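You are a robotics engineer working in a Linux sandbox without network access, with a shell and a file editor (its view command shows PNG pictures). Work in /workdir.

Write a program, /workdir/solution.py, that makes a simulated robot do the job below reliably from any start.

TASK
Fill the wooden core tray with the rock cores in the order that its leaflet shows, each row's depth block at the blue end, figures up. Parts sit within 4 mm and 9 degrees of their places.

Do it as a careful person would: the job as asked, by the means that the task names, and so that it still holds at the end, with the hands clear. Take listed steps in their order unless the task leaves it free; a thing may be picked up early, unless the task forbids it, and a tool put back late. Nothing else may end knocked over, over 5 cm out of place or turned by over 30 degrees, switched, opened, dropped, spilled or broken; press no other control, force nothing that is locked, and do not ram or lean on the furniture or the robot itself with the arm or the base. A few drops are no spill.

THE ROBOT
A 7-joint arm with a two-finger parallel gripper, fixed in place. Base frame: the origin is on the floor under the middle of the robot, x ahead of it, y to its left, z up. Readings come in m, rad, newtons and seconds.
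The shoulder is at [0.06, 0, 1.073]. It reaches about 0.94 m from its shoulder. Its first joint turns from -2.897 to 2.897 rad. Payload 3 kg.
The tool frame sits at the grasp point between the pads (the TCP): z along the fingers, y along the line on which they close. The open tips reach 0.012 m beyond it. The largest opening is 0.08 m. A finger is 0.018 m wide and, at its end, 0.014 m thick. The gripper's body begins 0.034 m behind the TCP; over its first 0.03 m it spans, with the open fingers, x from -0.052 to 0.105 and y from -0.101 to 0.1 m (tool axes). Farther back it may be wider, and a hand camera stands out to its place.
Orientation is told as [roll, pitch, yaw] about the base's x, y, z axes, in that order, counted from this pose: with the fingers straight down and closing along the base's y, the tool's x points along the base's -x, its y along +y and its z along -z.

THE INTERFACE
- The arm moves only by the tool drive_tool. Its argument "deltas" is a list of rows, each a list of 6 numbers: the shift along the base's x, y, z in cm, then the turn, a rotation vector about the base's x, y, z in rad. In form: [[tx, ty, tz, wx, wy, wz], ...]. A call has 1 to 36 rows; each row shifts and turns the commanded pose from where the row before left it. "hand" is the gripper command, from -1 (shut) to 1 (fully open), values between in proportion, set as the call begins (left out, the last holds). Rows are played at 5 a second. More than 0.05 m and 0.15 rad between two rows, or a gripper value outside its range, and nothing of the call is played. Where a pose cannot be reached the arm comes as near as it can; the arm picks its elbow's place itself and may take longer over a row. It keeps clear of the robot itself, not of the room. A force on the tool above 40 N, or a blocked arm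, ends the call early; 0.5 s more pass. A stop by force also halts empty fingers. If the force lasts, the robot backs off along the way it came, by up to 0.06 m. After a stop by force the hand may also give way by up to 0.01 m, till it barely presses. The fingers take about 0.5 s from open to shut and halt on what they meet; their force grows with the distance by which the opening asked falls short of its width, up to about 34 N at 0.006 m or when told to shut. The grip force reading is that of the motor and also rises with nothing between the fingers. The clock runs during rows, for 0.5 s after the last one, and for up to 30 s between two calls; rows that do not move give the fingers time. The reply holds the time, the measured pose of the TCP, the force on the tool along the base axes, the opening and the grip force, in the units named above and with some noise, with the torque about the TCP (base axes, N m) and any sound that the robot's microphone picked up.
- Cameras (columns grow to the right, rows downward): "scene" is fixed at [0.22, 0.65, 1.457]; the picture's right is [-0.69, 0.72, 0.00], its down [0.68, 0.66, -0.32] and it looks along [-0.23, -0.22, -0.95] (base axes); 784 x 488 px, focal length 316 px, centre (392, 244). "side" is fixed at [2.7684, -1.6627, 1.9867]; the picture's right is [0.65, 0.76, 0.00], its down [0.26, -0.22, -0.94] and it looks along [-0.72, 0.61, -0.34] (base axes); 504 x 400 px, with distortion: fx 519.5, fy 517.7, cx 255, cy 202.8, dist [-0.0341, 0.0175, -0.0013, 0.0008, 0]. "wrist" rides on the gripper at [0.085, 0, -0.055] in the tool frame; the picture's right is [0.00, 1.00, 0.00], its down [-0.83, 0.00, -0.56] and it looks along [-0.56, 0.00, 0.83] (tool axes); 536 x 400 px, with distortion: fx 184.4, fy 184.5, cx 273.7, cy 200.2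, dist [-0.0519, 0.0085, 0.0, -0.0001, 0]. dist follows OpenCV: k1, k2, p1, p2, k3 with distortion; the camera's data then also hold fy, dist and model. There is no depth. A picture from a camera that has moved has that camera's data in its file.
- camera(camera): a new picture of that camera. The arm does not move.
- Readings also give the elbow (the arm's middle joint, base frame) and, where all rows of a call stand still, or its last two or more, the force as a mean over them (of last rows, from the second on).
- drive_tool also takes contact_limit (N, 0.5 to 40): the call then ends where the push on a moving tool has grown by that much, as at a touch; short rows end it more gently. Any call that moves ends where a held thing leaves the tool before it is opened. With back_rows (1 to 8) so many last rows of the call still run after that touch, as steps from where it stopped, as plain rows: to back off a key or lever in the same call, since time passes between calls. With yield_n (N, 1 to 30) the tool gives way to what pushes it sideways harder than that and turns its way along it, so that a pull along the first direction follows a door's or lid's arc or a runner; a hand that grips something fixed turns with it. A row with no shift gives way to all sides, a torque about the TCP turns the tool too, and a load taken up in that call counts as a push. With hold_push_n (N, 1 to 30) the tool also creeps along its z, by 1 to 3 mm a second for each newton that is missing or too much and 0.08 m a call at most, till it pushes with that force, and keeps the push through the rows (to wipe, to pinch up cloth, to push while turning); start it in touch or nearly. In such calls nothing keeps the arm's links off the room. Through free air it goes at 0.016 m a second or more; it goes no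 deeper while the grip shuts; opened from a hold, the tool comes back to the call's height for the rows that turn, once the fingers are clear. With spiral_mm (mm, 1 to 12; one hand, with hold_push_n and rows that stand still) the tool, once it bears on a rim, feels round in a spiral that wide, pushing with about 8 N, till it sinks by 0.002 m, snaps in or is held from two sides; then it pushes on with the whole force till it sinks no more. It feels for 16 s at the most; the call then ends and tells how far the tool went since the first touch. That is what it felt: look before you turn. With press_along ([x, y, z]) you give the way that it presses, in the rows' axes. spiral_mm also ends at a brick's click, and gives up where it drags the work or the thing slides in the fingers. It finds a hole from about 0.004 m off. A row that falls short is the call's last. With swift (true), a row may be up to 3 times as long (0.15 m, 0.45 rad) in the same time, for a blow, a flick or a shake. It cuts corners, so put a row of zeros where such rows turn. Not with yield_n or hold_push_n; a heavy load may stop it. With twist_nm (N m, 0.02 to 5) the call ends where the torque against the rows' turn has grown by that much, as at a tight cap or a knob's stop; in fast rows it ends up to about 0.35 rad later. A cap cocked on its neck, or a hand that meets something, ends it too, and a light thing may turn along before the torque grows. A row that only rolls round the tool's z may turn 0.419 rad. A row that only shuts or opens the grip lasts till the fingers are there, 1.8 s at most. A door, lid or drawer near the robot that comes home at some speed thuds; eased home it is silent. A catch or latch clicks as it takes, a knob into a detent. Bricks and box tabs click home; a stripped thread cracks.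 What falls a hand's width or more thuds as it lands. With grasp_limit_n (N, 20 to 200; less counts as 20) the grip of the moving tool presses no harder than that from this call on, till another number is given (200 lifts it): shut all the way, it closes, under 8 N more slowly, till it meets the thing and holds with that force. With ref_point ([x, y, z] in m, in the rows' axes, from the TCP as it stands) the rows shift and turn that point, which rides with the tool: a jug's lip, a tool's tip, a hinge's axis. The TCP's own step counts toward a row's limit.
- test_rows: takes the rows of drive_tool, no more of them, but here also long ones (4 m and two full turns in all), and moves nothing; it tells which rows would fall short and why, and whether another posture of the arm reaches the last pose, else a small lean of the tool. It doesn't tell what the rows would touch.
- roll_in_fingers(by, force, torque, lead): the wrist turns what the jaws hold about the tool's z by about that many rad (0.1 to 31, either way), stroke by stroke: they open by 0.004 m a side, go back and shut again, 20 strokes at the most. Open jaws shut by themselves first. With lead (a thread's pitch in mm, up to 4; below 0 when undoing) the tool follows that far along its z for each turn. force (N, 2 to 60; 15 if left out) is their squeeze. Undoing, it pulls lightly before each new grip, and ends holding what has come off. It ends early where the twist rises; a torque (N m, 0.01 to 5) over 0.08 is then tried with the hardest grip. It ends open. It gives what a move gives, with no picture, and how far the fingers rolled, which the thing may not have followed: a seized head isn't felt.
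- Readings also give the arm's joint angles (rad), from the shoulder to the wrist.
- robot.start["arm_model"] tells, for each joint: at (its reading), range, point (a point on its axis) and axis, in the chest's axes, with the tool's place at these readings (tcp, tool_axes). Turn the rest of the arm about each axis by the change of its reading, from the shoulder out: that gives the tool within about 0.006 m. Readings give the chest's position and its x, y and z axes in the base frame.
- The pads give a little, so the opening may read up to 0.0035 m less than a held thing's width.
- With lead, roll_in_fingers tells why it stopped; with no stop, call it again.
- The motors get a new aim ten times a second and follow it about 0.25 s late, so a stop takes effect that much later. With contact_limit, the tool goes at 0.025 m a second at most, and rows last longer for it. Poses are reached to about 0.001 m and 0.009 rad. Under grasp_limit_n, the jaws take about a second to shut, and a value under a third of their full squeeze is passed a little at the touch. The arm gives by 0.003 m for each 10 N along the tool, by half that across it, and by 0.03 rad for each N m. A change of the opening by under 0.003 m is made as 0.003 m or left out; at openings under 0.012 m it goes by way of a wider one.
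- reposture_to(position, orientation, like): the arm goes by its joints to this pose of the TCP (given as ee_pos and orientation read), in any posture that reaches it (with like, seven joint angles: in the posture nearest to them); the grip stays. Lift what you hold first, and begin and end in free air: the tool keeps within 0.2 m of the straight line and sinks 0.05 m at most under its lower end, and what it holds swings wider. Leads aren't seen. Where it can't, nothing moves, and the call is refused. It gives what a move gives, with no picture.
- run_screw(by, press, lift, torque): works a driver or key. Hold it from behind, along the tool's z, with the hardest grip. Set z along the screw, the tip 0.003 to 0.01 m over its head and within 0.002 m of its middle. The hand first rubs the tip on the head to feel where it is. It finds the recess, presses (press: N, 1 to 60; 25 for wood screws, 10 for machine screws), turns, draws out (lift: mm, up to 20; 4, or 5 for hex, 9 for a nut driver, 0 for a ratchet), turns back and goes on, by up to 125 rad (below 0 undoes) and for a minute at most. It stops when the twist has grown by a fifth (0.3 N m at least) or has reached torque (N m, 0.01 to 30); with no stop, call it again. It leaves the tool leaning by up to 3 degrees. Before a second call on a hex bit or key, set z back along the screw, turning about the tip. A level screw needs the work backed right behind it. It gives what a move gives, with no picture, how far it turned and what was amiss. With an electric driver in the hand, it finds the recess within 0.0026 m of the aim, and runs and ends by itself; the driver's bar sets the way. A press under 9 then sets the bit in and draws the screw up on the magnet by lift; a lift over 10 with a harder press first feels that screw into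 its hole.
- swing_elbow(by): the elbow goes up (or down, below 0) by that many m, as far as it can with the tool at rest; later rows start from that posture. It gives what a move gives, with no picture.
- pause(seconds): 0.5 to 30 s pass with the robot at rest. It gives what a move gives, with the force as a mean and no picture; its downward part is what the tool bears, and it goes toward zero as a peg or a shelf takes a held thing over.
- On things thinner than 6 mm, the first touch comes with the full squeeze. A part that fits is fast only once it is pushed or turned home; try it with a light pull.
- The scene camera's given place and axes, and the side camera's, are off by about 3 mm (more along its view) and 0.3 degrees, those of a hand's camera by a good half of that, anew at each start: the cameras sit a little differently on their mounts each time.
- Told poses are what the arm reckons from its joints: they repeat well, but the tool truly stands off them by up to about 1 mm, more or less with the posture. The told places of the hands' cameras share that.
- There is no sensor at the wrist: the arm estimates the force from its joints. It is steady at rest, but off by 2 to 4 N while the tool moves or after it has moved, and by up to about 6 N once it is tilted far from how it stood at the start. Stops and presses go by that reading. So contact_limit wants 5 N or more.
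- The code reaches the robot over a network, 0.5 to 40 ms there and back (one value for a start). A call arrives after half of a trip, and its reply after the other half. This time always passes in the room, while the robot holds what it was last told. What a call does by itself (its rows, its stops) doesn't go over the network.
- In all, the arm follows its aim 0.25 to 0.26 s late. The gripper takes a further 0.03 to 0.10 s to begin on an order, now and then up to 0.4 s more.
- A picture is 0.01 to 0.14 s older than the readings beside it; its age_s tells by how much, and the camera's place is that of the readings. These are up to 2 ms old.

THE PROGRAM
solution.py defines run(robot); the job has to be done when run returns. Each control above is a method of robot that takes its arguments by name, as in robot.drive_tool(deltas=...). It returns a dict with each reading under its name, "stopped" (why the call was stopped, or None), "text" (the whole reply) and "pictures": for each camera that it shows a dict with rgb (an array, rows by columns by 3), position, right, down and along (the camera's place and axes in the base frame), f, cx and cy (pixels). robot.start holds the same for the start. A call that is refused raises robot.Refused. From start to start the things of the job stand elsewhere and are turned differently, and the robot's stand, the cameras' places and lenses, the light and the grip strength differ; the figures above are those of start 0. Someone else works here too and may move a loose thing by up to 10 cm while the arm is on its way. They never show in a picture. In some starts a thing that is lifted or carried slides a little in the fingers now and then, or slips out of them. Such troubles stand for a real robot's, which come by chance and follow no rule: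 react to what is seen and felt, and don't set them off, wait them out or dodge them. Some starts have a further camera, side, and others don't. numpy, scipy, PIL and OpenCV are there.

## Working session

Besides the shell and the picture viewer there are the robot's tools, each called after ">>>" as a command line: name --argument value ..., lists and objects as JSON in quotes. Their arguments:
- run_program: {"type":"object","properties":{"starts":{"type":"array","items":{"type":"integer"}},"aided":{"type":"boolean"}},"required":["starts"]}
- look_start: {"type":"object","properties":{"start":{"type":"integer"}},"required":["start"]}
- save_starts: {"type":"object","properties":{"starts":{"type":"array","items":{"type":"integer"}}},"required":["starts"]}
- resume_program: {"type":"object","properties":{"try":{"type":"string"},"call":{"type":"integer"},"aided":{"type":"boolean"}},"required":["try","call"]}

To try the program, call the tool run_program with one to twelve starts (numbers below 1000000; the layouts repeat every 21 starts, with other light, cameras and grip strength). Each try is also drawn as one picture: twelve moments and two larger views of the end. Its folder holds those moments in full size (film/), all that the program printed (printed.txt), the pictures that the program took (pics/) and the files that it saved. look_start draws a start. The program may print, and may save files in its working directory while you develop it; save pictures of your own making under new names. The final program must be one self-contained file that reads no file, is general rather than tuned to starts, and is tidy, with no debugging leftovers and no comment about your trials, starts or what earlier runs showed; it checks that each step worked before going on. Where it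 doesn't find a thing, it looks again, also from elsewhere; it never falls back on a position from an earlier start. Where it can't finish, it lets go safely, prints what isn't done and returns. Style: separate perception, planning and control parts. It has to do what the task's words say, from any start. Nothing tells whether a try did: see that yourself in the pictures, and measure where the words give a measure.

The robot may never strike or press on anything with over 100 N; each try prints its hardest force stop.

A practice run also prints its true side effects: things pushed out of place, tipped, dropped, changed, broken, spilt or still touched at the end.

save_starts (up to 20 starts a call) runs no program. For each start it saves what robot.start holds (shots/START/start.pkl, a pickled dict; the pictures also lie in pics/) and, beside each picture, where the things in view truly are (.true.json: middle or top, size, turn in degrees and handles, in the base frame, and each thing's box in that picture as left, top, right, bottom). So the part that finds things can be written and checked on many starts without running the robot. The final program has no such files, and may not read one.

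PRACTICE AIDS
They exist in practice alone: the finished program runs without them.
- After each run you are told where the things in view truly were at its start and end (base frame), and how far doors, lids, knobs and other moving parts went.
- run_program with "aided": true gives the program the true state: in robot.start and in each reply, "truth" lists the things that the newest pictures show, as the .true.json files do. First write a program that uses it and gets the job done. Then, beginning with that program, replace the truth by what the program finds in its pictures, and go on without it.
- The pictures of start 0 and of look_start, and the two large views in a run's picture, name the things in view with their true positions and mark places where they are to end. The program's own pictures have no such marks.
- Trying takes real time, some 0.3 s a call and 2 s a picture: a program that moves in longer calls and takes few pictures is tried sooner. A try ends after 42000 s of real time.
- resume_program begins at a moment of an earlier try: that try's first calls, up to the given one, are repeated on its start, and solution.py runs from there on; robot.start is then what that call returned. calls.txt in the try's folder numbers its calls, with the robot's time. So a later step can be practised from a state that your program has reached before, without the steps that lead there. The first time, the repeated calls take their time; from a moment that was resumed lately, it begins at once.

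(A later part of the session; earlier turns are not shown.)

```bash
cd /workdir/dev && cat src/g_scene.py
```

```text
# ======================================================================================
# Perception: what is known of the table
# ======================================================================================

SURE = 0.5  # evidence from which a part counts as found
RIB_TOP = 0.013  # of the boards on which cores may lie, over the table


class Ground:
    """A map of where the table top is bare."""

    CELL, CELLS = 0.01, 241

    def __init__(self):
        steps = (np.arange(self.CELLS) - self.CELLS // 2) * self.CELL
        self.grid = lattice(steps, steps, [TABLE_Z]).reshape(self.CELLS, self.CELLS, 3)
        self.bare, self.weight = np.zeros((2, self.CELLS, self.CELLS))

    def update(self, view, bodies):
        near = norm(self.grid - view.pose.p) < min(0.45, 2 * (view.pose.p[2] - TABLE_Z))
        pixels = view.project(self.grid[near])
        seen = view.shows(pixels) & (nearest_depth(bodies, view.pose.p, self.grid[near] - view.pose.p) > 1)
        near[near] = seen
        self.weight[near] = 0.6 * self.weight[near] + 1
        self.bare[near] += (sample(view.likeness["white"], pixels[seen]) - self.bare[near]) / self.weight[near]

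    def is_bare(self, points):
        cells = np.clip(np.round(points[..., :2] / self.CELL).astype(int) + self.CELLS // 2, 0, self.CELLS - 1)
        return self.bare[cells[..., 0], cells[..., 1]] > 0.5

    def height(self, points):
        return TABLE_Z + RIB_TOP * ~self.is_bare(points)


class Scene:
    """The tray, the leaflet and the parts, as last seen."""

    def __init__(self):
        self.tray = Body(TrayShape())
        self.parts = planned_parts()
        self.ground = Ground()
        self.table = self.leaflet = self.palette = None
        self.span = np.array([-TRAY_HALF, TRAY_HALF])  # in the table's axes, of all that has stood on it

    def bodies(self, *without):
        return [body for body in (self.tray, self.leaflet, *self.parts)
                if body is not None and body.pose is not None and body not in without]

    def missing(self):
        return [part for part in self.parts if part.pose is None]

    def take_in(self, view):
        self.ground.update(self.palette.label(view), self.bodies())

    def lose(self, part):
        part.last_seen, part.pose = part.pose.p, None

    # ---- the tray ----

    def in_tray(self):
        return [part for part in self.parts
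                if part.pose is not None and np.all(np.abs(self.tray.pose.inner(part.pose.p)[:2]) < TRAY_HALF)]

    def move_tray(self, pose):
        for part in self.in_tray():
            part.pose = pose @ self.tray.pose.inverse() @ part.pose
        self.tray.pose = pose

    def tray_has_moved(self, view):
        others, twin = self.bodies(self.tray), self.tray.at(self.tray.pose)
        before = agreement([Outline(view, twin, others).match(3)])
        after = fit_edges(twin, [view], np.array([0.003, 0.003, 0, 0, 0, 0.02]), others, (6, 4, 3, 3))
        step = self.tray.pose.step_to(twin.pose)
        return before < 0.35 or (after > before + 0.1 and norm(step[:2]) + 0.15 * abs(step[5]) > 0.002)

    def search_tray(self, views, shift):
        """Finds the tray anew, up to `shift` from where it was, and moves its contents along."""
        count = 1500
        p = self.tray.pose.p + RANDOM.uniform(-shift, shift, (count, 3)) * np.linspace(0, 1, count)[:, None] ** 0.4
        R = turn(RANDOM.normal(0, 1.5 * shift, (count, 1)) * Z) @ self.tray.pose.R
        p[:, 2], R[0] = TABLE_Z, self.tray.pose.R
        self.move_tray(search_pose(self.tray.shape, "wood", views, p, R, (0.008, 0.008, 0), (0, 0, 0.04)))

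    def refit_tray(self, views):
        twin = self.tray.at(self.tray.pose)
        fit = fit_edges(twin, views, np.array([0.005, 0.005, 0.0003, 0, 0, 0.03]), self.bodies(self.tray))
        self.move_tray(twin.pose)
        return fit

    # ---- the parts ----

    def confirm(self, part, views):
        """Refits a part near where it was; False, and the part counts as lost, if it is not there."""
        others, twin = self.bodies(part), part.at(part.pose)
        trials = [(settle(twin, views, others), twin)]
        if trials[0][0] < 0.7:
            twin = part.at(guess_pose(part, part.pose.p, views))
            trials.append((settle(twin, views, others) * self._fits_among(twin, others) - 0.08, twin))
        support, twin = max(trials, key=lambda trial: trial[0])
        if support < SURE - 0.1:
            self.lose(part)
            return False
        self._accept(part, twin.pose, support)
        return True

    def review(self, views):
        """Checks every part that the views show well, and searches them for the missing ones."""
        for part in self.parts:
            if part.pose is not None:
                good = [view for view in views_of(part.pose.p, views) if self.shows(view, part)]
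                if good:
                    self.confirm(part, good)
        for _ in range(3):
            if not self._find_missing(views):
                break

    def shows(self, view, part):
        points, sight = part.points(), part.pose.p - view.pose.p
        free = nearest_depth(self.bodies(part, self.tray), view.pose.p, points - view.pose.p) > 0.97
        return (norm(sight) < 0.36 and unit(sight)[2] < -0.6 and free.mean() > 0.6
                and view.shows(view.project(points)).mean() > 0.85)

    def _find_missing(self, views):
        trials, known = [], self.bodies()
        for material in {part.material: None for part in self.missing()}:
            alike = [part for part in self.missing() if part.material == material]
            for spot in likely_spots(material, views, self.bodies(self.tray), 2 * len(alike) + 2):
                best = views_of(spot, views)
                for part in alike:
                    twin = part.at(guess_pose(part, spot, best))
                    trials.append((settle(twin, best, known) - 0.1 * (len(best) < 2), part, twin))
        for support, part, twin in sorted(trials, key=lambda trial: -trial[0]):
            if support > SURE and part.pose is None and self._fits_among(twin, self.bodies()):
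                self._accept(part, twin.pose, support)
        return len(self.bodies()) > len(known)

    @staticmethod
    def _fits_among(part, bodies):
        """Whether the part rests on something, and not within another body."""
        points = np.vstack([part.points(), (part.points() + part.pose.p) / 2])
        nearest = min(body.distance(points).min() for body in bodies)
        return nearest > -0.006 and -0.006 < part.bottom() - TABLE_Z < (0.06 if nearest < 0.005 else 0.022)

    def _accept(self, part, pose, support):
        axis = pose.R[:, 0]
        if part.is_core and abs(axis[2]) < 0.9:
            side = unit(np.cross(Z, axis))
            pose = Pose(pose.p, frame(side, np.cross(axis, side)))
        part.pose = pose
        if support > 0.65:
            flat = self.table.inner(pose.p)[:2]
            self.span = np.array([np.minimum(self.span[0], flat), np.maximum(self.span[1], flat)])

    def refit_held(self, grasp, view, tool):
        """Measures how the part now sits between the fingers; False if the view does not bear it out."""
        closing = np.abs(grasp.grip.R[1])
        spread = np.r_[0.0003 + 0.003 * (1 - closing), 0.004 + 0.08 * closing]
        expected = grasp.part.at(tool @ grasp.grip)
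        count = 400
        p = expected.pose.p + RANDOM.normal(size=(count, 3)) * (0.005, 0, 0.004) @ tool.R.T
        R = turn(RANDOM.normal(0, 0.12, (count, 1)) * tool.R[:, 1]) @ expected.pose.R
        found = expected.at(search_pose(expected.shape, expected.material, [view], p, R,
                                        (0.002, 0.0002, 0.002), (0, 0.05, 0), axes=tool.R))
        fit_edges(found, [view], spread)
        before, after = evidence(expected, [view], []), evidence(found, [view], [])
        if after > before + 0.15:
            grasp.grip = tool.inverse() @ found.pose
        self.dbg = (before, after, expected.pose, found.pose)
        return max(before, after) > 0.25

    def orient_block(self, block, views):
        """Turns the block's frame so that z is its marked face; gives the faces still to be looked at."""
        faces = [Z, Y, -Y, -Z]
        marks = [lettering(block, face, views, self.bodies(block)) for face in faces]
        best = int(np.argmax([mark or 0 for mark in marks]))
        unseen = sorted((face for face, mark in zip(faces, marks) if mark is None),
                        key=lambda face: block.pose.R[2] @ face)
        marked = (marks[best] or 0) > 0.03 or not unseen
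        pending = [] if marked else [block.pose.R @ face for face in unseen[1:]]
        face = block.pose.R @ (faces[best] if marked else unseen[0])
        block.pose = Pose(block.pose.p, frame(np.cross(face, block.pose.R[:, 0]), face))
        return pending

    def misfit(self, part):
        """The part's offset from its place, in the tray's axes, and the angle by which it is askew."""
        pose = self.tray.pose.inverse() @ part.pose
        level = abs(pose.R[0, 0]) if part.is_core else min(abs(pose.R[0, 0]), pose.R[2, 2])
        return pose.p - part.place, np.arccos(min(level, 1))

    def is_seated(self, part, within=0.012):
        if part.pose is None:
            return False
        offset, askew = self.misfit(part)
        return abs(offset[0]) < within and norm(offset[1:]) < 0.0045 and askew < 0.14

    def room_for(self, part):
        """Lowest and highest x in its row at which the part clears the walls and the other parts."""
        low, high = -ROW_LENGTH / 2, ROW_LENGTH / 2
        for other in self.in_tray():
            points = self.tray.pose.inner(other.points())
            if self.is_seated(other):
                points = other.shape.surface() + self.tray.pose.inner(other.pose.p)
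            xs = points[np.abs(points[:, 1] - part.place[1]) < CORE_RADIUS, 0]
            if other is not part and len(xs):
                low, high = (max(low, xs.max()), high) if xs.mean() < part.place[0] else (low, min(high, xs.min()))
        return low + part.length / 2, high - part.length / 2
```

```bash
cd /workdir/dev && cat src/h_paths.py src/i_planner.py
```

```text
# ======================================================================================
# Planning: reach and paths
# ======================================================================================

WRIST_BACK, WRIST_SIDE = 0.207, 0.088  # the wrist's centre lies this far behind and beside the TCP
SPAN_RANGE = (0.232, 0.718)  # usable distances from the shoulder to the wrist's centre
TWIST_RANGE = (-1.90, 3.50)  # usable turns of the hand, counted from its camera facing the robot


class Reach:
    """Which tool poses the arm can take. Works on single poses and on arrays of them."""

    def __init__(self, shoulder):
        self.shoulder = np.array(shoulder, float)

    def outward(self, p):
        return unit((p - self.shoulder) * (1, 1, 0))

    def _ahead(self, p, z):
        way = p - self.shoulder
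        return unit(way - z * np.sum(way * z, -1, keepdims=True))

    def span(self, p, R):
        z = R[..., 2]
        return norm(p - WRIST_BACK * z - WRIST_SIDE * self._ahead(p, z) - self.shoulder)

    def twist(self, p, R):
        ahead = self._ahead(p, R[..., 2])
        angle = np.arctan2(-np.sum(ahead * R[..., 1], -1), -np.sum(ahead * R[..., 0], -1))
        lowest = np.mean(TWIST_RANGE) - np.pi
        return (angle - lowest) % (2 * np.pi) + lowest

    def allows(self, p, R):
        span, twist = self.span(p, R), self.twist(p, R)
        bent = np.sum(self._ahead(p, R[..., 2]) * (self.outward(p) + Z), -1) > 0.3
        bent &= np.sum(unit(p - self.shoulder) * R[..., 2], -1) < 0.96
        return (bent & (SPAN_RANGE[0] < span) & (span < SPAN_RANGE[1])
                & (TWIST_RANGE[0] < twist) & (twist < TWIST_RANGE[1]))

    def pose(self, p, z, twist):
        """The tool at p with its fingers along z and its hand turned by `twist`."""
        x = -turn(-z * twist) @ self._ahead(p, z)
        return Pose(p, frame(np.cross(z, x), z))

    def between(self, a, b, share):
        """The pose part way from a to b, with the hand turning the way that its joint allows."""
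        p = a.p + share * (b.p - a.p)
        radii = [norm((q - self.shoulder)[:2]) for q in (a.p, b.p, p)]
        p = p + self.outward(p) * max(min(radii[0], radii[1], 0.4) - radii[2], 0)
        z = unit(a.R[:, 2] + share * (b.R[:, 2] - a.R[:, 2]))
        return self.pose(p, z, (1 - share) * self.twist(a.p, a.R) + share * self.twist(b.p, b.R))

    def path(self, stations, stride):
        """Poses, one for each row of a call, that ease from station to station."""
        poses = []
        for a, b in itertools.pairwise(stations):
            count = max(1, int(np.ceil(1.3 * norm(b.p - a.p) / stride)))
            while True:
                even = np.arange(1, count + 1) / count
                leg = [self.between(a, b, s) for s in even - 0.04 * np.sin(2 * np.pi * even)]
                steps = np.array([c.step_to(d) for c, d in itertools.pairwise([a] + leg)])
                excess = max(norm(steps[:, 3:]).max() / 0.14, norm(steps[:, :3]).max() / 0.048)
                if excess <= 1 or count > 150:
                    break
                count = int(count * excess) + 1
            poses += leg
        return poses


# ======================================================================================
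# Planning: views, grasps and routes
# ======================================================================================

FULL_GAP = 0.08
TOOL_DOWN = np.diag([-1.0, 1.0, -1.0])
CARRY_Z = TABLE_Z + 0.064  # whatever travels stays above this
HAND_BODY = np.vstack([
    Box((0.023, 0.102, 0.013), (0, 0, -0.047)).surface(0.018),
    Box((0.033, 0.102, 0.025), (0, 0, -0.085)).surface(0.03),
    Box((0.040, 0.024, 0.037), (0.066, 0, -0.073)).surface(0.02),  # camera
    Box((0.016, 0.030, 0.026), (-0.037, 0, -0.084)).surface(0.025),
    Box((0.060, 0.060, 0.080), (0, 0, -0.190)).surface(0.05),  # wrist
])
LEAFLET_STAND = Box(LEAFLET_HALF + (0.004, 0.004, 0.08), -0.078 * Z)

# Camera places for measuring the tray: x, y, z in its frame, the hand's turn and its lean.
TRAY_VIEWS = ((0, -0.03, 0.28, 1.57, -0.3), (0, -0.05, 0.22, 1.57, 0.4), (-0.14, 0, 0.2, 0.25, 0),
              (0, 0.06, 0.22, 4.41, -0.3), (0.14, 0, 0.2, 3.14, 0))


def finger_points(gap):
    levels = np.array([0.0122, 0.006, 0, -0.006, -0.013, -0.021, -0.033])
    thickness = np.interp(-levels, *np.transpose(FINGER_PROFILE) * [[-1], [1]])
    return np.array([(x * FINGER_HALF_WIDTH, side * (gap / 2 + share * thick), z)
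                     for z, thick in zip(levels, thickness)
                     for x, side, share in itertools.product((-1, 0, 1), (-1, 1), (0, 0.5, 1))])


def placed(points, p, R):
    """The points of a frame, for each of its poses p, R."""
    return p[:, None] + points @ R.transpose(0, 2, 1)


def cheapest(costs, surcharge, chunk=60):
    """Index of the least cost plus surcharge, which is worked out only where it may matter."""
    best, least = None, np.inf
    order = np.argsort(costs)
    for start in range(0, len(order), chunk):
        indices = order[start:start + chunk]
        if costs[indices[0]] >= least:
            break
        totals = costs[indices] + surcharge(indices)
        if totals.min() < least:
            best, least = indices[totals.argmin()], totals.min()
    return best


class Grasp:
    """A way to take a part: the tool's pose and opening, and how the part then sits in the tool."""

    def __init__(self, part, tool, width, opening):
        self.part, self.tool, self.width, self.opening = part, tool, width, opening
        grip = tool.inverse() @ part.pose
        if part.is_core and abs(grip.R[1, 0]) > 0.7:
            grip.R = frame(X, -Z)
        elif part.is_core:
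            top = unit(np.cross(grip.R[:, 0], Y))
            grip.R = frame(Y, -top * np.sign(top[2] + 1e-9))
        if grip.R[0, 0] < 0:
            grip.R = grip.R * (-1, -1, 1)
        self.grip = grip

    def load(self):
        return self.grip.outer(self.part.shape.surface())

    def suits_tray(self):
        """Whether the part, so held, can be let go just above the tray's floor."""
        tips = self.grip.inner(finger_points(self.width))
        drop = DIVIDER_TOP - self.part.place[2] - tips[:, 2].min()
        beside_wall = tips[tips[:, 2] + self.part.place[2] + max(drop, 0) < END_TOP, 0] + self.part.place[0]
        return (abs(self.grip.R[1, 1]) > 0.9 and self.grip.R[2, 2] < -0.94 and drop < 0.007
                and np.all(np.abs(beside_wall) < ROW_LENGTH / 2))


class Planner:
    """Chooses tool poses that the arm can reach and that keep the hand off the things of the scene."""

    def __init__(self, scene, reach, camera):
        self.scene, self.reach, self.camera = scene, reach, camera

    def _distance(self, points, without):
        """For each row of points, how far they stay from the bodies and from what lies round the table."""
        scene = self.scene
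        flat = scene.table.inner(points)[..., :2]
        low, high = scene.span
        least = np.min([flat[..., 0] - min(low[0] - 0.11, -0.52), max(high[0] + 0.11, 0.62) - flat[..., 0],
                        max(high[1] + 0.11, 0.42) - flat[..., 1]], (0, 2)) + 0.015
        for body in scene.bodies(*without):
            body = Body(LEAFLET_STAND, body.pose) if body is scene.leaflet else body
            near = norm(points - body.pose.p) < norm(body.shape.half) + 0.06
            near &= points[..., 2] < body.pose.p[2] + (0.09 if body is scene.tray else 0.2)
            np.minimum.at(least, np.nonzero(near)[0], body.distance(points[near]))
        return least

    def clearance(self, p, R, fingers, without=(), floor=np.inf):
        """The hand's clearance at poses p, R. Under the fingers, the ground is no higher than `floor`."""
        body, fingers = placed(HAND_BODY, p, R), placed(fingers, p, R)
        ground = self.scene.ground.height
        return np.min([self._distance(body, without) - 0.002,
                       self._distance(fingers, without),
                       (body[..., 2] - ground(body)).min(1),
                       4 * (fingers[..., 2] - np.minimum(ground(fingers), floor)).min(1),
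                       norm((body - self.reach.shoulder)[..., :2]).min(1) - 0.14], 0)

    # ---- views ----

    def tray_view(self, x, y, z, yaw, lean):
        R = self.scene.tray.pose.R @ turn(Z * yaw) @ turn(-Y * lean) @ TOOL_DOWN
        p = self.scene.tray.pose.outer(np.array([x, y, z])) - R @ self.camera.p
        while self.reach.span(p, R) > 0.68:
            p = p - 0.01 * self.reach.outward(p)
        return self.reach.pose(p, R[:, 2], np.clip(self.reach.twist(p, R), *TWIST_RANGE))

    def vantage(self, target, way, distance, like):
        """A pose, turned much as `like`, whose camera sees the target from about `way` and `distance`."""
        yaw, lean, down, aside, farther = lattice(np.arange(24) * np.pi / 12, (-0.6, -0.3, 0, 0.3, 0.6),
                                                  (0.1, 0.3, 0.5), (-0.35, 0, 0.35), (1, 1.3, 1.7)).T
        R = turn((yaw + bearing(like.R[:, 1]))[:, None] * Z) @ turn(lean[:, None] * Y) @ TOOL_DOWN
        sights = np.einsum("nij,nj->ni", R, unit(np.column_stack([-np.sin(down), aside, np.cos(down)])))
        p = target - sights * distance * farther[:, None] - R @ self.camera.p
        costs = (norm(sights + way) + 0.3 * np.abs(lean) + 0.3 * np.abs(aside) + farther
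                 + 0.15 * np.abs(self.reach.twist(p, R) - self.reach.twist(like.p, like.R)))
        costs[~self.reach.allows(p, R) | (self.reach.span(p, R) > 0.69) | (p[:, 2] < CARRY_Z + 0.025)] = np.inf
        fingers = finger_points(FULL_GAP)
        best = cheapest(costs, lambda k: np.where(self.clearance(p[k], R[k], fingers) > 0.018, 0, np.inf))
        return None if best is None else Pose(p[best], R[best])

    # ---- grasps ----

    @staticmethod
    def _closings(part):
        """Lines along which the fingers may close on the part, with its width there and a cost."""
        axis = part.pose.R[:, 0]
        if not part.is_core:
            return [(part.pose.R[:, k], 2 * BLOCK_HALF[k], float(k != 1))
                    for k in range(3) if abs(part.pose.R[2, k]) < 0.72]
        if abs(axis[2]) > 0.9:
            return [(unit(np.cross(heading(a), axis)), 2 * CORE_RADIUS, 0) for a in np.arange(8) * np.pi / 8]
        side = unit(np.cross(Z, axis))
        closings = [(turn(axis * roll) @ side, 2 * CORE_RADIUS, 1.5 * abs(roll)) for roll in (0, -0.12, 0.12, -0.24, 0.24)]
        return closings + [(axis, part.length, 1.3)] * int(part.length < FULL_GAP - 0.006)

    def _grasp_options(self, part):
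        """Arrays of tool places, tool axes, widths, openings and costs."""
        options = []
        top = part.pose.R[:, 2]
        toppled = abs(part.pose.R[2, 0]) > 0.9 if part.is_core else top[2] < 0.7
        for (line, width, cost), sign in itertools.product(self._closings(part), (-1, 1)):
            y = sign * line
            up = unit((Z if toppled or abs(top @ y) > 0.7 else top) @ (np.eye(3) - np.outer(y, y)))
            ahead = np.cross(up, y)
            high, long = part.shape.extent(up @ part.pose.R), part.shape.extent(ahead @ part.pose.R)
            if part.is_core and not toppled:
                rises, shift = np.array([0.006, 0.0075, 0.009]), 0
            else:
                rises, shift = high - np.array([0.007, 0.012, 0.001]), 0.003
            shifts = [shift] + [s for s in (0, -0.007, 0.007, -0.014, 0.014, -0.022, 0.022) if abs(s) < long - 0.008]
            pitch, along, rise, margin = lattice(
                np.radians([0, -10, 10, -20, 20, -30, 30, -38, 38, -45, 45, -50, 50, -55, 55]),
                np.unique(shifts), rises, (0.007, 0.004, 0.002)).T
            back = np.outer(np.cos(pitch), up) + np.outer(np.sin(pitch), ahead)
            p = part.pose.p + np.outer(along, ahead) + np.outer(rise, up)
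            opening = np.minimum(width + 2 * margin, FULL_GAP)
            costs = cost + 30 * np.abs(along - shift) + 150 * np.abs(rise - rises[0]) + 0.0012 / margin
            if not toppled:
                costs += 1.5 * np.abs(pitch) + (np.abs(pitch) > 0.2) + 0.2 * (pitch != 0)
            else:
                rights = np.abs(np.sin(pitch)) if part.is_core or top[2] < -0.7 else back @ top
                costs += np.where(rights > 0.74, 4 * (1 - rights), 4 + 1.5 * np.abs(pitch))
            options.append((p, frame(y, -back), np.full(len(p), width), opening, costs))
        return [np.concatenate(column) for column in zip(*options)]

    def grasp(self, part, without=(), avoid=()):
        """The best grasp of the part that is unlike the tool poses in `avoid`; None if there is none."""
        p, R, widths, openings, costs = self._grasp_options(part)
        costs += 60 * np.maximum(self.reach.span(p, R) - 0.705, 0)
        costs += 0.03 * np.abs(self.reach.twist(p, R) - 1.2)
        for pose in avoid:
            costs += 1.5 * (np.einsum("nij,ij->n", R, pose.R) > 2.9)
        costs[~self.reach.allows(p, R) | ~self.reach.allows(p + 0.06 * Z, R)] = np.inf
        fingers = {opening: finger_points(opening) for opening in np.unique(openings)}

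        def surcharge(k):
            points = np.array([fingers[opening] for opening in openings[k]])
            room = np.min([self.clearance(p[k] + lift * Z, R[k], points, (part, *without), part.bottom() + 0.005)
                           for lift in (0, 0.012, 0.06)], 0)
            room = np.minimum(room, part.distance(placed(HAND_BODY, p[k], R[k])).min(1) + 0.002)
            return np.where(room > -0.0005, 300 * np.maximum(0.004 - room, 0), np.inf)

        best = cheapest(costs, surcharge)
        return None if best is None else Grasp(part, Pose(p[best], R[best]), widths[best], openings[best])

    def hindrance(self, part):
        """A neighbour that can be taken away so that the part can be grasped."""
        near = [other for other in self.scene.parts if other is not part and other.pose is not None
                and other.distance(part.points()).min() < 0.035]
        near.sort(key=lambda other: (self.scene.is_seated(other), other.distance(part.pose.p)))
        movable = [other for other in near if self.grasp(other)]
        return next((other for other in movable if self.grasp(part, without=[other])), next(iter(movable), None))

    def set_down(self, grasp, tool):
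        """A tool pose that stands the held part on a free spot of the table, right way up if it can."""
        scene, grip = self.scene, grasp.grip
        sides = np.vstack([grip.R.T, -grip.R.T])
        up = grip.R[:, 2] if grip.R[2, 2] < -0.45 else sides[sides[:, 2].argmin()]
        pitch = np.arctan2(up[0], -up[2])
        spots = scene.ground.grid[::2, ::2].reshape(-1, 3)
        flat, radius = scene.table.inner(spots)[:, :2], norm((spots - self.reach.shoulder)[:, :2])
        inside = np.minimum(flat - scene.span[0], scene.span[1] - flat).min(1)
        usable = (inside > 0) & (radius > 0.33) & (radius < 0.74) & scene.ground.is_bare(spots)
        spots = spots[usable]
        room = self._distance(spots[:, None] + 0.02 * Z, [grasp.part])
        worth = (norm(spots - tool.p) + norm(spots - scene.tray.pose.p) + 40 * np.maximum(0.06 - room, 0)
                 + 15 * np.maximum(0.05 - inside[usable], 0) + 4 * np.maximum(0.42 - radius[usable], 0))
        spot, yaw, lean = lattice(np.argsort(worth)[:150], np.arange(12) * np.pi / 6, (0, 0.15, 0.27)).T
        spot, lean = spot.astype(int), np.minimum(lean, abs(pitch))
        R = scene.table.R @ turn(yaw[:, None] * Z) @ TOOL_DOWN @ turn((pitch - np.sign(pitch) * lean)[:, None] * Y)
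        p = spots[spot] + grasp.part.shape.extent((R @ grip.R)[:, 2])[:, None] * Z - R @ grip.p
        costs = (worth[spot] + 5 * lean + 0.1 * np.abs(self.reach.twist(p, R) - self.reach.twist(tool.p, tool.R))
                 + dot(R @ grip.R[:, 2], self.reach.outward(p)))
        costs[~self.reach.allows(p, R) | ~self.reach.allows(p + 0.07 * Z, R)] = np.inf
        fingers = finger_points(min(grasp.width + 0.014, FULL_GAP))

        def surcharge(k):
            load = placed(grasp.load(), p[k], R[k])
            middle = load.mean(1, keepdims=True)
            hand = self.clearance(p[k] + 0.002 * Z, R[k], fingers, [grasp.part])
            return (np.where(hand > 0.002, 100 * np.maximum(0.012 - hand, 0), np.inf)
                    + 150 * np.maximum(0.03 - self._distance(load, [grasp.part]), 0)
                    + 10 * np.mean(~scene.ground.is_bare(load + 0.012 * unit(load - middle)), 1))

        best = cheapest(costs, surcharge)
        return None if best is None else Pose(p[best], R[best])

    def seat(self, grasp, x, lift=0.0):
        """The tool pose that has the held part at x in its row, `lift` over its seat or as low as it goes."""
        part = grasp.part
        tips = grasp.grip.inner(finger_points(grasp.width))[:, 2].min()
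        z = max(part.place[2] + lift, DIVIDER_TOP + 0.0019 - tips)
        return self.scene.tray.pose @ Pose((x, part.place[1], z)) @ grasp.grip.inverse()

    def aim(self, part):
        """Where along its row the part goes down between its neighbours, and where it is to end.

        It ends a little towards the blue end, which leaves room for the row's last core, and shoves
        on a neighbour that is a little in its way."""
        low, high = self.scene.room_for(part)
        wall = (ROW_LENGTH - part.length) / 2
        x = np.clip(part.place[0] - 0.0008, -wall + 0.0013, wall - 0.002)
        if high < wall:
            entry = np.clip(x, min(low + 0.004, (low + high) / 2), max(high - 0.004, (low + high) / 2))
            return entry, x
        return max(x, low + 0.004), max(x, min(low + 0.0005, wall - 0.0014, part.place[0]))

    # ---- routes ----

    def raised(self, tool, points):
        """The pose straight above, at which the hand and the given points of the tool are at carrying height."""
        return tool.shifted(Z * max(CARRY_Z - tool.outer(np.vstack([points, HAND_BODY]))[:, 2].min(), 0))

    def route(self, start, goal, points, without):
        """Stations that lead to the goal, with a detour towards the robot or upward where needed."""
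        routes = []
        for back, up in ((0, 0), (0, 0.02), (0.05, 0), (0.1, 0), (0.05, 0.04), (0.16, 0.01), (0, 0.07),
                         (0.1, 0.07), (0.22, 0.03), (0.16, 0.12), (0.05, 0.25)):
            vias = []
            for end in (start, goal):
                behind = max(self.scene.table.inner(end.p)[1] + 0.04, 0)
                vias.append(end.shifted(up * Z - min(back, behind) * self.scene.table.R[:, 1]))
            stations = [via for via, end in zip(vias, (start, goal)) if norm(via.p - end.p) > 0] + [goal]
            poses = [start] + self.reach.path([start, *stations], 0.02)
            p, R = np.array([pose.p for pose in poses]), np.array([pose.R for pose in poses])
            room = self.clearance(p, R, points, without)
            if room.min() >= min(0.009, room[0] - 0.001, room[-1] - 0.001):
                return stations
            routes.append((room.min(), stations))
        return max(routes, key=lambda route: route[0])[1]
```

```bash
cd /workdir/dev && cat src/k_control.py src/m_job.py
```

```text
# ======================================================================================
# Control
# ======================================================================================

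TOUCH = 8.0  # N by which the force grows at a touch


class Setback(Exception):
    """A step did not go as planned."""


class Arm:
    """Moves the tool, works the fingers and takes pictures."""

    def __init__(self, robot):
        self.robot = robot
        self._read(robot.start)
        chest = Pose(robot.start["chest position"], np.transpose(robot.start["chest axes"]))
        self.reach = Reach(chest.outer(np.array(robot.start["arm_model"]["point"][1])))
        self.camera = self.tool.inverse() @ camera_pose(robot.start["pictures"]["wrist"])
        self.mount = Pose()

    def _read(self, reply):
        self.tool = Pose(reply["ee_pos"], Rotation.from_euler("xyz", reply["orientation"]).as_matrix() @ TOOL_DOWN)
        self.gap = reply["finger_gap"]
        self.stopped = reply["stopped"]

    def _play(self, poses, **options):
        """Drives through the poses; False if the arm was stopped or fell short."""
        calls = int(np.ceil(len(poses) / 36))
        for indices in np.array_split(np.arange(len(poses)), calls):
            leg = [self.tool] + [poses[i] for i in indices]
            rows = np.array([np.r_[100 * (b.p - a.p), turn_vector(b.R @ a.R.T)]
                             for a, b in itertools.pairwise(leg)])
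            rows /= np.maximum(1, np.maximum(norm(rows[:, :3]) / 4.95, norm(rows[:, 3:]) / 0.149))[:, None]
            self._read(self.robot.drive_tool(deltas=rows.tolist(), **options))
            miss = self.tool.step_to(leg[-1])
            if self.stopped or norm(miss[:3]) > 0.006 or norm(miss[3:]) > 0.05:
                return False
        return True

    def move(self, *stations, stride=0.045, gap=None, **options):
        if gap is not None:
            options["hand"] = 2 * min(gap / FULL_GAP, 1) - 1
        poses = self.reach.path([self.tool, *stations], stride)
        return self._play(poses + poses[-1:], **options)

    def feel_to(self, *stations):
        """Moves slowly and stops at a touch."""
        return self.move(*stations, stride=0.005, contact_limit=TOUCH)

    def set_gap(self, gap, rows=3):
        self._read(self.robot.drive_tool(deltas=[[0.0] * 6] * rows, hand=2 * min(gap / FULL_GAP, 1) - 1))

    def overview(self):
        return View(self.robot.camera(camera="scene")["pictures"]["scene"])

    def look(self):
        view = View(self.robot.camera(camera="wrist")["pictures"]["wrist"])
        view.pose = view.told @ self.mount
        view.cover_hand(self.tool, self.gap)
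        return view


# ======================================================================================
# The job
# ======================================================================================

GOOD_ENOUGH = 0.0026  # along a row; a part that is farther off is slid to its place


class Job:
    """Brings the parts into the tray one by one and checks each step."""

    def __init__(self, robot):
        self.arm = Arm(robot)
        self.scene = Scene()
        self.planner = Planner(self.scene, self.arm.reach, self.arm.camera)
        self.held = None
        self.failed_grasps = []

    # ---- moving about ----

    def tool_points(self):
        """Points of the fingers and of what they hold."""
        return np.vstack([finger_points(self.arm.gap), self.held.load() if self.held else finger_points(FULL_GAP)])

    def check_grip(self):
        if self.held and self.arm.gap < self.held.width - 0.006:
            part, self.held = self.held.part, None
            part.last_seen = at_height(self.arm.tool.p, TABLE_Z + CORE_RADIUS)
            raise Setback(f"the {part.name} left the fingers")

    def rise(self):
        goal = self.planner.raised(self.arm.tool, self.tool_points())
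        if goal.p[2] > self.arm.tool.p[2] + 0.002:
            self.arm.move(goal, stride=0.012)
        self.check_grip()

    def travel(self, goal):
        self.rise()
        stations = self.planner.route(self.arm.tool, goal, self.tool_points(), ())
        arrived = self.arm.move(*stations, **({"stride": 0.02} if self.held else {"gap": FULL_GAP}))
        self.check_grip()
        if not arrived:
            raise Setback(f"the arm did not arrive: {self.arm.stopped or 'it fell short'}")

    # ---- looking ----

    def look(self):
        view = self.arm.look()
        self.scene.take_in(view)
        return view

    def look_at(self, target, way=Z, distance=0.16, like=None):
        """A list with a view of the target; empty if the camera cannot be brought there."""
        pose = self.planner.vantage(target, unit(way), distance, like or self.arm.tool)
        if pose is None:
            return []
        self.travel(pose)
        return [self.look()]

    def look_round(self, target, distance=0.2):
        """Views of the target from three sides."""
        ways = [Z + 0.5 * self.scene.table.R @ heading(angle) for angle in (0.4, -1.57, 2.7)]
        return [view for way in ways for view in self.look_at(target, way, distance)]

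    def spot_tray(self):
        """Finds the tray roughly, if need be with the arm swung aside."""
        arm, start = self.arm, self.arm.tool
        for swing in (0, 0.4, -0.4, 0.8, -0.8):
            around = Pose(arm.reach.shoulder, turn(Z * swing)) @ Pose(-arm.reach.shoulder)
            if swing:
                arm.move(around @ start.shifted(-0.08 * arm.reach.outward(start.p)), stride=0.02)
            for take in (arm.overview, arm.look):
                pose = find_tray(take())
                if pose is not None:
                    return pose
        raise Setback("the tray is nowhere to be seen")

    def measure_tray(self):
        """Measures the tray, the wrist camera's mount, the light and the leaflet."""
        scene, views = self.scene, []
        scene.tray.pose = self.spot_tray()
        for place in TRAY_VIEWS:
            self.arm.move(self.planner.tray_view(*place), gap=FULL_GAP)
            views.append(self.arm.look())
        scene.palette = Palette(scene.tray, views)
        for view in views:
            scene.take_in(view)
        for shift in (0.02, 0.12):
            scene.search_tray(views, shift)
            mount, fit = calibrate_mount(scene.tray, views)
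            if fit > 0.7:
                self.arm.mount, scene.table = mount, scene.tray.pose
                scene.leaflet = find_leaflet(scene.tray, views)
                return views
        raise Setback("the tray could not be measured")

    def remeasure_tray(self):
        scene = self.scene
        for shift in (0, 0.12, 0.12):
            views = self.look_round(scene.tray.pose.p, 0.25)
            if shift:
                scene.search_tray(views, shift)
            if scene.refit_tray(views) > 0.6:
                return views
        raise Setback("the tray could not be measured")

    def survey(self, views, offset=0.0):
        """Looks over the whole table."""
        scene = self.scene
        for x, y in ((0.27, -0.15), (0.47, -0.12), (0.42, 0.08), (0, -0.15),
                     (-0.25, -0.15), (-0.47, -0.12), (-0.45, 0.12), (-0.28, 0.1)):
            target = scene.table.outer(np.array([x, y, 0.02]) * (1 + offset, 1 + 3 * offset, 1))
            views = views + self.look_at(target, Z + 2 * offset * scene.table.R[:, 0], 0.24)
        scene.leaflet = find_leaflet(scene.tray.at(scene.table), views) or scene.leaflet
        scene.review(views)

    def search(self, part):
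        """Looks for a missing part: where it was last, then all over the table."""
        if part.last_seen is not None:
            self.scene.review(self.look_round(part.last_seen, 0.22))
        for offset in (0, 0.25):
            if part.pose is None:
                self.survey(self.remeasure_tray(), offset)
        if part.pose is None:
            raise Setback(f"the {part.name} is nowhere to be seen")

    def confirm(self, part, views):
        scene = self.scene
        if not views or not scene.confirm(part, views):
            raise Setback(f"the {part.name} is not where it was")
        if not part.is_core:
            for face in scene.orient_block(part, views):
                views += self.look_at(part.pose.p, face + 0.9 * Z)
                if not scene.orient_block(part, views):
                    break

    # ---- handling ----

    def pick(self, part):
        """Takes the part, or else a neighbour that is in the way."""
        scene, planner, arm = self.scene, self.planner, self.arm
        grasp = planner.grasp(part, avoid=self.failed_grasps)
        views = self.look_at(part.pose.p, like=grasp and grasp.tool)
        self.confirm(part, views)
        for _ in range(4):
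            near = [other for other in scene.parts if other is not part and other.pose is not None
                    and other.distance(part.pose.p) < 0.07]
            for other in near:
                good = [view for view in views if scene.shows(view, other)]
                if good and not scene.confirm(other, good):
                    scene.review(views + self.look_round(part.pose.p))
                    raise Setback(f"the {other.name} is not where it was")
            grasp = planner.grasp(part, avoid=self.failed_grasps)
            if grasp is None:
                other = planner.hindrance(part)
                if other is None:
                    raise Setback(f"the {part.name} cannot be grasped")
                return self.pick(other)
            above = planner.raised(grasp.tool.shifted(0.03 * Z), finger_points(FULL_GAP))
            miss = arm.tool.step_to(above)
            if len(views) > 1 and (len(views) > 3 or (norm(miss[:3]) < 0.02 and norm(miss[3:]) < 0.3)):
                break
            self.travel(above)
            views.append(self.look())
            self.confirm(part, views)
        self.close_on(grasp, above)

    def close_on(self, grasp, above):
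        arm, part = self.arm, grasp.part
        arm.move(above, above, above, gap=grasp.opening)
        arm.feel_to(grasp.tool)
        if norm(arm.tool.p - grasp.tool.p) > 0.0035:
            self.failed_grasps.append(grasp.tool)
            raise Setback(f"the hand met something on its way to the {part.name}")
        arm.set_gap(0, rows=4)
        if abs(arm.gap - grasp.width) > 0.004:
            self.failed_grasps.append(grasp.tool)
            arm.set_gap(grasp.opening)
            raise Setback(f"the fingers did not close on the {part.name}")
        grasp.grip.p = arm.tool.inner(part.pose.p) * (1, 0, 1)
        self.held, self.failed_grasps = grasp, []
        self.scene.lose(part)
        self.rise()

    def let_go(self, spare):
        grasp, self.held = self.held, None
        grasp.part.pose = self.arm.tool @ grasp.grip
        for extra in (0, 0.003):
            if self.arm.gap < grasp.width + 0.002:
                self.arm.set_gap(grasp.width + spare + extra)
        self.rise()

    def put_aside(self):
        """Stands the held part on a free spot, to be taken anew."""
        part, goal = self.held.part, self.planner.set_down(self.held, self.arm.tool)
        goal = goal or self.held.tool
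        self.travel(self.planner.raised(goal, self.tool_points()))
        self.arm.feel_to(goal)
        self.check_grip()
        self.let_go(0.008)
        self.confirm(part, self.look_round(part.pose.p, 0.17))

    def put_in(self):
        """Lowers the held part into its row; False if it has to be put aside instead."""
        scene, planner, arm, grasp = self.scene, self.planner, self.arm, self.held
        part = grasp.part
        for nudge in (0, 0.0012, -0.0012):
            self.travel(planner.seat(grasp, part.place[0], CARRY_Z - TABLE_Z - FLOOR_TOP))
            view = scene.palette.label(arm.look())
            if not scene.refit_held(grasp, view, arm.tool) or not grasp.suits_tray():
                return False
            entry, x = planner.aim(part) + np.array(nudge)
            over_wall = END_TOP - FLOOR_TOP + 0.003
            arm.move(planner.seat(grasp, entry, 0.044), stride=0.01)
            seat = planner.seat(grasp, x)
            if arm.feel_to(planner.seat(grasp, entry, over_wall), planner.seat(grasp, x, over_wall)):
                arm.feel_to(seat)
            self.check_grip()
            if arm.tool.p[2] - seat.p[2] < 0.006:
                self.let_go(0.004)
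                part.pose = scene.tray.pose @ Pose((x, *part.place[1:]))
                return True
        return False

    def slide(self, part):
        """Slides a part that lies in its row to its place."""
        scene, planner, arm = self.scene, self.planner, self.arm
        x = part.place[0] + scene.misfit(part)[0][0]
        lying = scene.tray.pose @ Pose((x, *part.place[1:]))
        tool = lying @ Pose((0, 0, 0.009) if part.is_core else (0.003, 0, 0.012), TOOL_DOWN @ turn(Z * np.pi))
        grasp = Grasp(part.at(lying), tool, 2 * CORE_RADIUS, 0.041)
        above = planner.raised(tool, finger_points(FULL_GAP))
        self.travel(above)
        arm.move(above, above, above, gap=grasp.opening)
        arm.feel_to(tool)
        if norm(arm.tool.p - tool.p) < 0.003:
            arm.set_gap(0, rows=4)
            low, high = scene.room_for(part)
            arm.feel_to(planner.seat(grasp, np.clip(part.place[0], min(low, x), max(high, x)), 0.001))
            arm.set_gap(grasp.opening)
        self.rise()

    def check_seat(self, part):
        scene = self.scene
        views = self.look_at(part.pose.p, distance=0.15)
        if views and scene.tray_has_moved(views[0]):
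            views += self.remeasure_tray()
        for other in scene.in_tray():
            if other is not part and other.distance(part.pose.p) < part.length / 2 + 0.01 and views and scene.shows(views[0], other):
                scene.confirm(other, views[:1])
        self.confirm(part, views)

    def bring(self, part):
        """One step that takes the part towards its place."""
        if part.pose is None:
            self.search(part)
        if self.scene.is_seated(part):
            self.slide(part)
        else:
            self.pick(part)
            if not (self.held.part is part and self.held.suits_tray() and self.put_in()):
                return self.put_aside()
        self.check_seat(part)

    def fill(self):
        scene = self.scene
        self.survey(self.measure_tray())
        for part in scene.parts:
            for _ in range(8):
                if scene.is_seated(part, GOOD_ENOUGH):
                    break
                try:
                    if self.held:
                        self.put_aside()
                    self.bring(part)
                except Setback as setback:
                    print(f"Setback: {setback}.")
        self.scene.review(self.remeasure_tray())


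def run(robot):
    job = Job(robot)
    job.fill()
```

```bash
cd /workdir/dev && cat ed.py rec.py rep.py replay.py util.py
```

```text
def sub(f,a,b,n=1):
    import glob
    p=glob.glob(f'/workdir/dev/src/{f}*')[0] if len(f)==1 else '/workdir/dev/'+f; s=open(p).read()
    assert s.count(a)>=1,('missing',a)
    assert n==0 or s.count(a)==n,('count',s.count(a),a)
    open(p,'w').write(s.replace(a,b))
def cut(f,a,b,new):
    import glob
    p=glob.glob(f'/workdir/dev/src/{f}*')[0] if len(f)==1 else '/workdir/dev/'+f; s=open(p).read()
    i=s.index(a); j=s.index(b,i) if b else len(s)
    open(p,'w').write(s[:i]+new+s[j:])


# ---- development only: recording ----
import pickle as _pickle, traceback as _tb, time as _time
_run = run
class _Rec:
    def __init__(s, robot):
        s._r = robot; s.start = robot.start; s.Refused = robot.Refused; s.log = []; s._keep('start', {}, robot.start)
    def _keep(s, name, kw, r):
        d = dict(r); d['pictures'] = {c: {k: (cv2.imencode('.png', np.asarray(v))[1] if k == 'rgb' else v) for k, v in p.items()} for c, p in r.get('pictures', {}).items() if c != 'side'}
        s.log.append((name, kw, d))
    def __getattr__(s, name):
        def call(**kw):
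            r = getattr(s._r, name)(**kw); s._keep(name, kw, r); return r
        return call
_REC = None
_LINES = []
def _dbg(*a):
    _LINES.append('[%d] ' % (len(_REC.log) - 1) + ' '.join(str(np.round(x, 4).tolist()) if isinstance(x, (np.ndarray, float, np.floating)) else str(x) for x in a))
def run(robot):
    global _REC
    _REC = _Rec(robot); del _LINES[:]; t0 = _time.process_time()
    try:
        _run(_REC)
    finally:
        if _JOB and _JOB[-1].scene.tray.pose: _dbg('FINAL', ' '.join('%s %s' % (_short(p), p.pose and _mm(_JOB[-1].scene.misfit(p)[0])[:2].tolist()) for p in _JOB[-1].scene.parts)); _snap(None, _JOB[-1].arm)
        _dbg('cpu', _time.process_time() - t0)
        _pickle.dump(_REC.log, open('log.pkl', 'wb')); open('dbg.txt', 'w').write('\n'.join(_LINES) + '\n')

_TRUE = {}
def _tname(p):
    if not p.is_core: return p.name
    ls = sorted(c[1] for r in PLAN for c in r[1:] if c[0] == p.material)
    k = int(np.argmin(np.abs(np.array(ls) - p.length)))
    return {1: [''], 2: ['short ', 'long '], 3: ['short ', 'medium ', 'long ']}[len(ls)][k] + p.material + ' core'
def _err(p, pose=None):
    pose = pose or p.pose
    if pose is None: return 'none'
    for n, kw, d in _REC.log[::-1][:6]:
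        for t in d.get('truth', []):
            if t['name'] == _tname(p): return 'err %s' % np.round((pose.p - t['centre']) @ pose.R * 1000, 1).tolist()
    return ''
def _hook(owner, name, after):
    f = owner[name] if isinstance(owner, dict) else getattr(owner, name)
    def g(*a, **k):
        r = f(*a, **k)
        try: after(r, *a, **k)
        except Exception: _dbg(_tb.format_exc())
        return r
    if isinstance(owner, dict): owner[name] = g
    else: setattr(owner, name, g)
_EV = []
def _short(p): return p.material[:4] + ('%.0f' % (p.length * 1000) if p.is_core else '')
def _mm(v): return np.round(np.array(v) * 1000, 1)
_hook(globals(), 'evidence', lambda r, *a: _EV.append(round(float(r), 2)))
_hook(globals(), 'lettering', lambda r, b, f, *a: r is not None and _dbg('     lettering', np.round(b.pose.R @ f, 1), round(float(r), 3)))
_hook(globals(), 'calibrate_mount', lambda r, t, v: _dbg('calib', r[1], _mm(r[0].p), t.pose.p, np.degrees(bearing(t.pose.R[:, 0]))))
_hook(globals(), 'find_leaflet', lambda r, *a: _dbg('leaflet', r and r.pose.p))
def _conf(r, s, p, v):
    _dbg('     confirm', _short(p), r, len(v), _EV[-2:], _err(p)); del _EV[:]
_hook(Scene, 'confirm', _conf)
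_hook(Scene, 'review', lambda r, s, v: (_dbg('review', len(v), 'missing', [_short(p) for p in s.missing()]), _EV.clear()))
_hook(Scene, 'refit_tray', lambda r, s, v: _dbg('refit_tray', r, s.tray.pose.p, np.degrees(bearing(s.tray.pose.R[:, 0]))))
_hook(Scene, 'tray_has_moved', lambda r, s, *a: r and _dbg('TRAY MOVED'))
_hook(Scene, 'refit_held', lambda r, s, g, v, t: (_dbg('  held', r, '%.2f %.2f' % s.dbg[:2], _mm(s.dbg[2].step_to(s.dbg[3])), _err(g.part, s.dbg[2]), _err(g.part, s.dbg[3])), _EV.clear(), _note('held', part=_short(g.part), exp=(s.dbg[2].p, s.dbg[2].R), found=(s.dbg[3].p, s.dbg[3].R))))
_hook(Job, 'close_on', lambda r, j, g, a: _dbg('PICKED', _short(g.part), 'tilt %.0f' % np.degrees(np.arccos(min(1, -g.tool.R[2, 2]))), 'w', _mm([g.width, g.opening, j.arm.gap]), 'grip', _mm(g.grip.p), 'twist %.1f' % j.arm.reach.twist(g.tool.p, g.tool.R), 'direct', g.suits_tray()))
_hook(Job, 'put_in', lambda r, j: r or _dbg('PUT_IN FAILED'))
_hook(Planner, 'set_down', lambda r, pl, g, t: _dbg('ASIDE', _short(g.part), r and pl.scene.table.inner(r.p)))
_hook(Job, 'slide', lambda r, j, p: _dbg('SLID', _short(p)))
_hook(Job, 'check_seat', lambda r, j, p: _dbg('SEAT', _short(p), _mm(j.scene.misfit(p)[0]), '%.1f deg' % np.degrees(j.scene.misfit(p)[1])))
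_hook(Setback, '__init__', lambda r, s, *a: _dbg('SETBACK', *a))
_hook(Arm, '_play', lambda r, a, poses, **k: r or _dbg('  short', a.stopped, _mm(a.tool.p - poses[-1].p)))
_JOB = []
_hook(Job, '__init__', lambda r, j, *a: _JOB.append(j))
def _note(key, **k): _REC.log[-1][2].setdefault('notes', {})[key] = k
def _snap(r, arm):
    j = _JOB[-1]; f = lambda b: None if b is None or b.pose is None else (b.pose.p, b.pose.R)
    _note('state', mount=(arm.mount.p, arm.mount.R), tray=f(j.scene.tray), leaflet=f(j.scene.leaflet), parts=[f(p) for p in j.scene.parts], tint=j.scene.palette and j.scene.palette.tint)
_hook(Arm, 'look', _snap)
"""short report of runs: python rep.py 009 [-v]"""
import sys,glob,re,os
from replay import *
for d in sorted(glob.glob(f'/workdir/runs/{sys.argv[1]}*'),key=os.path.getmtime):
    run=d.split('/')[-1]
    if not os.path.exists(d+'/dbg.txt'): print(run,'no dbg'); continue
    T=open(d+'/dbg.txt').read().split('\n'); print('==',run,T[-2])
    for l in T:
        if re.search(r'SETBACK|FAILED|ASIDE|SLID|MOVED|  short|Traceback|confirm \w+ False|held False|direct False|missing \[.+\]|leaflet None',l): print('  ',re.sub(r'stopped in row (\d+): (.{22}).* \[',r'row \1 \2 [',l)[:130])
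    L=pickle.load(open(d+'/log.pkl','rb')); st=L[-1][2].get('notes',{}).get('state')
    if not st: continue
    tray=Pose(*st['tray']); P=planned_parts(); tr={}
    for n,kw,r in L: tr.update({t['name']:t for t in r.get('truth',[])})
    m=np.array([(tray.inner(x[0])-p.place)*1000 if x else [99]*3 for p,x in zip(P,st['parts'])])
    print('   seen x',' '.join('%.1f'%v for v in m[:,0]),'max xy %.1f'%norm(m[:,:2]).max())
    if tr:
        t=np.array([(tray.inner(np.array(tr[tname(p)]['centre']))-p.place)*1000 for p in P]); print('   true x',' '.join('%.1f'%v for v in t[:,0]),'max %.1f'%norm(t).max(),'maxy %.1f'%abs(t[:,1]).max())
import pickle,cv2,numpy as np,glob
from lib import *
import util
def log(run):
    L=pickle.load(open(glob.glob(f'/workdir/runs/{run}/**/log.pkl',recursive=True)[0],'rb'))
    for n,kw,d in L:
        for p in d['pictures'].values(): p['rgb']=cv2.imdecode(p['rgb'],1)
    return L
class Fake:
    def __init__(s,L): s.start=L[0][2]
def views(run,only=None):
    L=log(run) if isinstance(run,str) else run; arm=Arm(Fake(L)); V=[]
    for i,(n,kw,d) in enumerate(L):
        if 'ee_pos' in d: arm._read(d)
        if n=='camera' and 'wrist' in d['pictures'] and (only is None or i in only):
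            v=View(d['pictures']['wrist']); v.cover_hand(arm.tool,arm.gap); v.call=i; v.tool=arm.tool; v.gap=arm.gap; v.truth={t['name']:t for t in d.get('truth',[])}; V.append(v)
    return arm,View(L[0][2]['pictures']['scene']),V
BLOCK_COLOURS=("red","yellow","white")
def true_body(t):
    w=t['name'].split(); yaw=np.radians(t['yaw'])
    if w[-1]=='block': b=Body(Box(BLOCK_HALF),Pose(t['centre'],turn(Z*(yaw+np.pi/2)))); b.colour=w[0]
    else: b=Body(Cylinder(t['size'][0]),Pose(t['centre'],turn(Z*yaw))); b.colour=w[-2]
    b.name=t['name']; return b
S6=[0,2,3,4,6,7,12,13,14,18,19]
def crop(v,bodies,others=(),size=260,margin=1.5,col=((255,0,255),(0,255,255),(0,255,0)),img=None):
    b=bodies[0]; px=v.project(b.pose.outer(b.shape.surface())); c=(px.min(0)+px.max(0))/2; h=np.ptp(px,axis=0).max()*margin
    k=size/h; M=np.array([[k,0,size/2-k*c[0]],[0,k,size/2-k*c[1]]])
    im=cv2.warpAffine(np.clip(v.rgb if img is None else img,0,255).astype(np.uint8),M,(size,size),flags=cv2.INTER_CUBIC)
    for j,b in enumerate(bodies):
        o=Outline(v,b,others,spacing=max(1,9/k))
        for p in o.pixels: cv2.circle(im,tuple(np.round((M[:,:2]@p+M[:,2])*16).astype(int).tolist()),10,col[min(j,len(col)-1)],-1,cv2.LINE_AA,4)
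    return im
def survey(s):
    cal=pickle.load(open('/workdir/dev/cal6.pkl','rb')); TB=pickle.load(open('/workdir/dev/tb6.pkl','rb'))
    arm,sc,V=views(f'006_start{s}')
    tp,tR,mp,mR=cal[s]; tray=Body(TrayShape(),Pose(tp,tR))
    for v in V: v.pose=v.told@Pose(mp,mR)
    B=[true_body(t) for t in util.truth(s).values() if t['name'].split()[-1] in('core','block')]
    for b in B: b.pose=Pose(*TB[s][b.name])
    return arm,sc,V,tray,B
def short(p): return p.material[:4]+('%.0f'%(p.length*1000) if p.is_core else '')
def tname(p):
    if not p.is_core: return p.name
    ls=sorted(c[1] for r in PLAN for c in r[1:] if c[0]==p.material); k=int(np.argmin(np.abs(np.array(ls)-p.length)))
    return {1:[''],2:['short ','long '],3:['short ','medium ','long ']}[len(ls)][k]+p.material+' core'
def state(L,calls):
    """scene as known just before the last of these camera calls, and the labelled views"""
    arm,sc,V=views(L,calls); st=L[calls[-1]][2]['notes']['state']; S=Scene(); f=lambda x:x and Pose(*x)
    S.tray.pose=S.table=f(st['tray']); S.leaflet=st['leaflet'] and Body(Box(LEAFLET_HALF),f(st['leaflet']))
    for p,x in zip(S.parts,st['parts']):
        if x: S._accept(p,f(x),1)
    S.palette=Palette.__new__(Palette); S.palette.tint=st['tint']
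    for v in V: v.pose=v.told@f(st['mount']); S.take_in(v)
    S.by={short(p):p for p in S.parts}; S.arm=arm
    return S,V
import pickle,cv2,numpy as np,json,glob
def load(s): return pickle.load(open(f'/workdir/shots/{s}/start.pkl','rb'))
def truth(s):
    T={}
    for f in glob.glob(f'/workdir/shots/{s}/pics/*.true.json'):
        for t in json.load(open(f))['things']: T[t['name']]=t
    return T
def proj(p,X):
    X=np.asarray(X,float)-p['position']
    z=X@p['along']; x=X@p['right']/z; y=X@p['down']/z
    d=p.get('dist')
    if d is not None:
        r=x*x+y*y; k=1+d[0]*r+d[1]*r*r+d[4]*r**3
        x,y=x*k+2*d[2]*x*y+d[3]*(r+2*x*x), y*k+d[2]*(r+2*y*y)+2*d[3]*x*y
    return np.stack([p['cx']+p['f']*x,p['cy']+p.get('fy',p['f'])*y],-1)
def ray(p,uv):
    uv=np.asarray(uv,float).reshape(-1,2)
    K=np.array([[p['f'],0,p['cx']],[0,p.get('fy',p['f']),p['cy']],[0,0,1]])
    d=np.asarray(p.get('dist',np.zeros(5)),float)
    n=cv2.undistortPointsIter(uv[:,None],K,d,None,None,(3,50,1e-9))[:,0]
    return n[:,:1]*p['right']+n[:,1:]*p['down']+p['along']
def back(p,uv,z):
    r=ray(p,uv); return p['position']+r*((z-p['position'][2])/r[:,2:])
def warp(p,o,ax,ay,w,h,res):
    u,v=np.meshgrid((np.arange(w)-w/2+.5)*res,(np.arange(h)-h/2+.5)*res)
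    X=np.asarray(o)+u[...,None]*np.asarray(ax)+v[...,None]*np.asarray(ay)
    m=proj(p,X).astype(np.float32)
    return cv2.remap(p['rgb'],m[...,0],m[...,1],cv2.INTER_CUBIC)
def pic(path):
    p=json.load(open(path+'.json'))
    p={k:(np.array(v,float) if isinstance(v,list) else v) for k,v in p.items()}
    p['rgb']=cv2.imread(path+'.png')[:,:,::-1].copy()
    return p
def save(n,im): cv2.imwrite('/workdir/dev/'+n,np.ascontiguousarray(im[:,:,::-1]) if im.ndim==3 else im)
def grid(ims,n):
    ims=list(ims)
    while len(ims)%n: ims.append(ims[0]*0)
    return np.vstack([np.hstack(ims[i:i+n]) for i in range(0,len(ims),n)])
```

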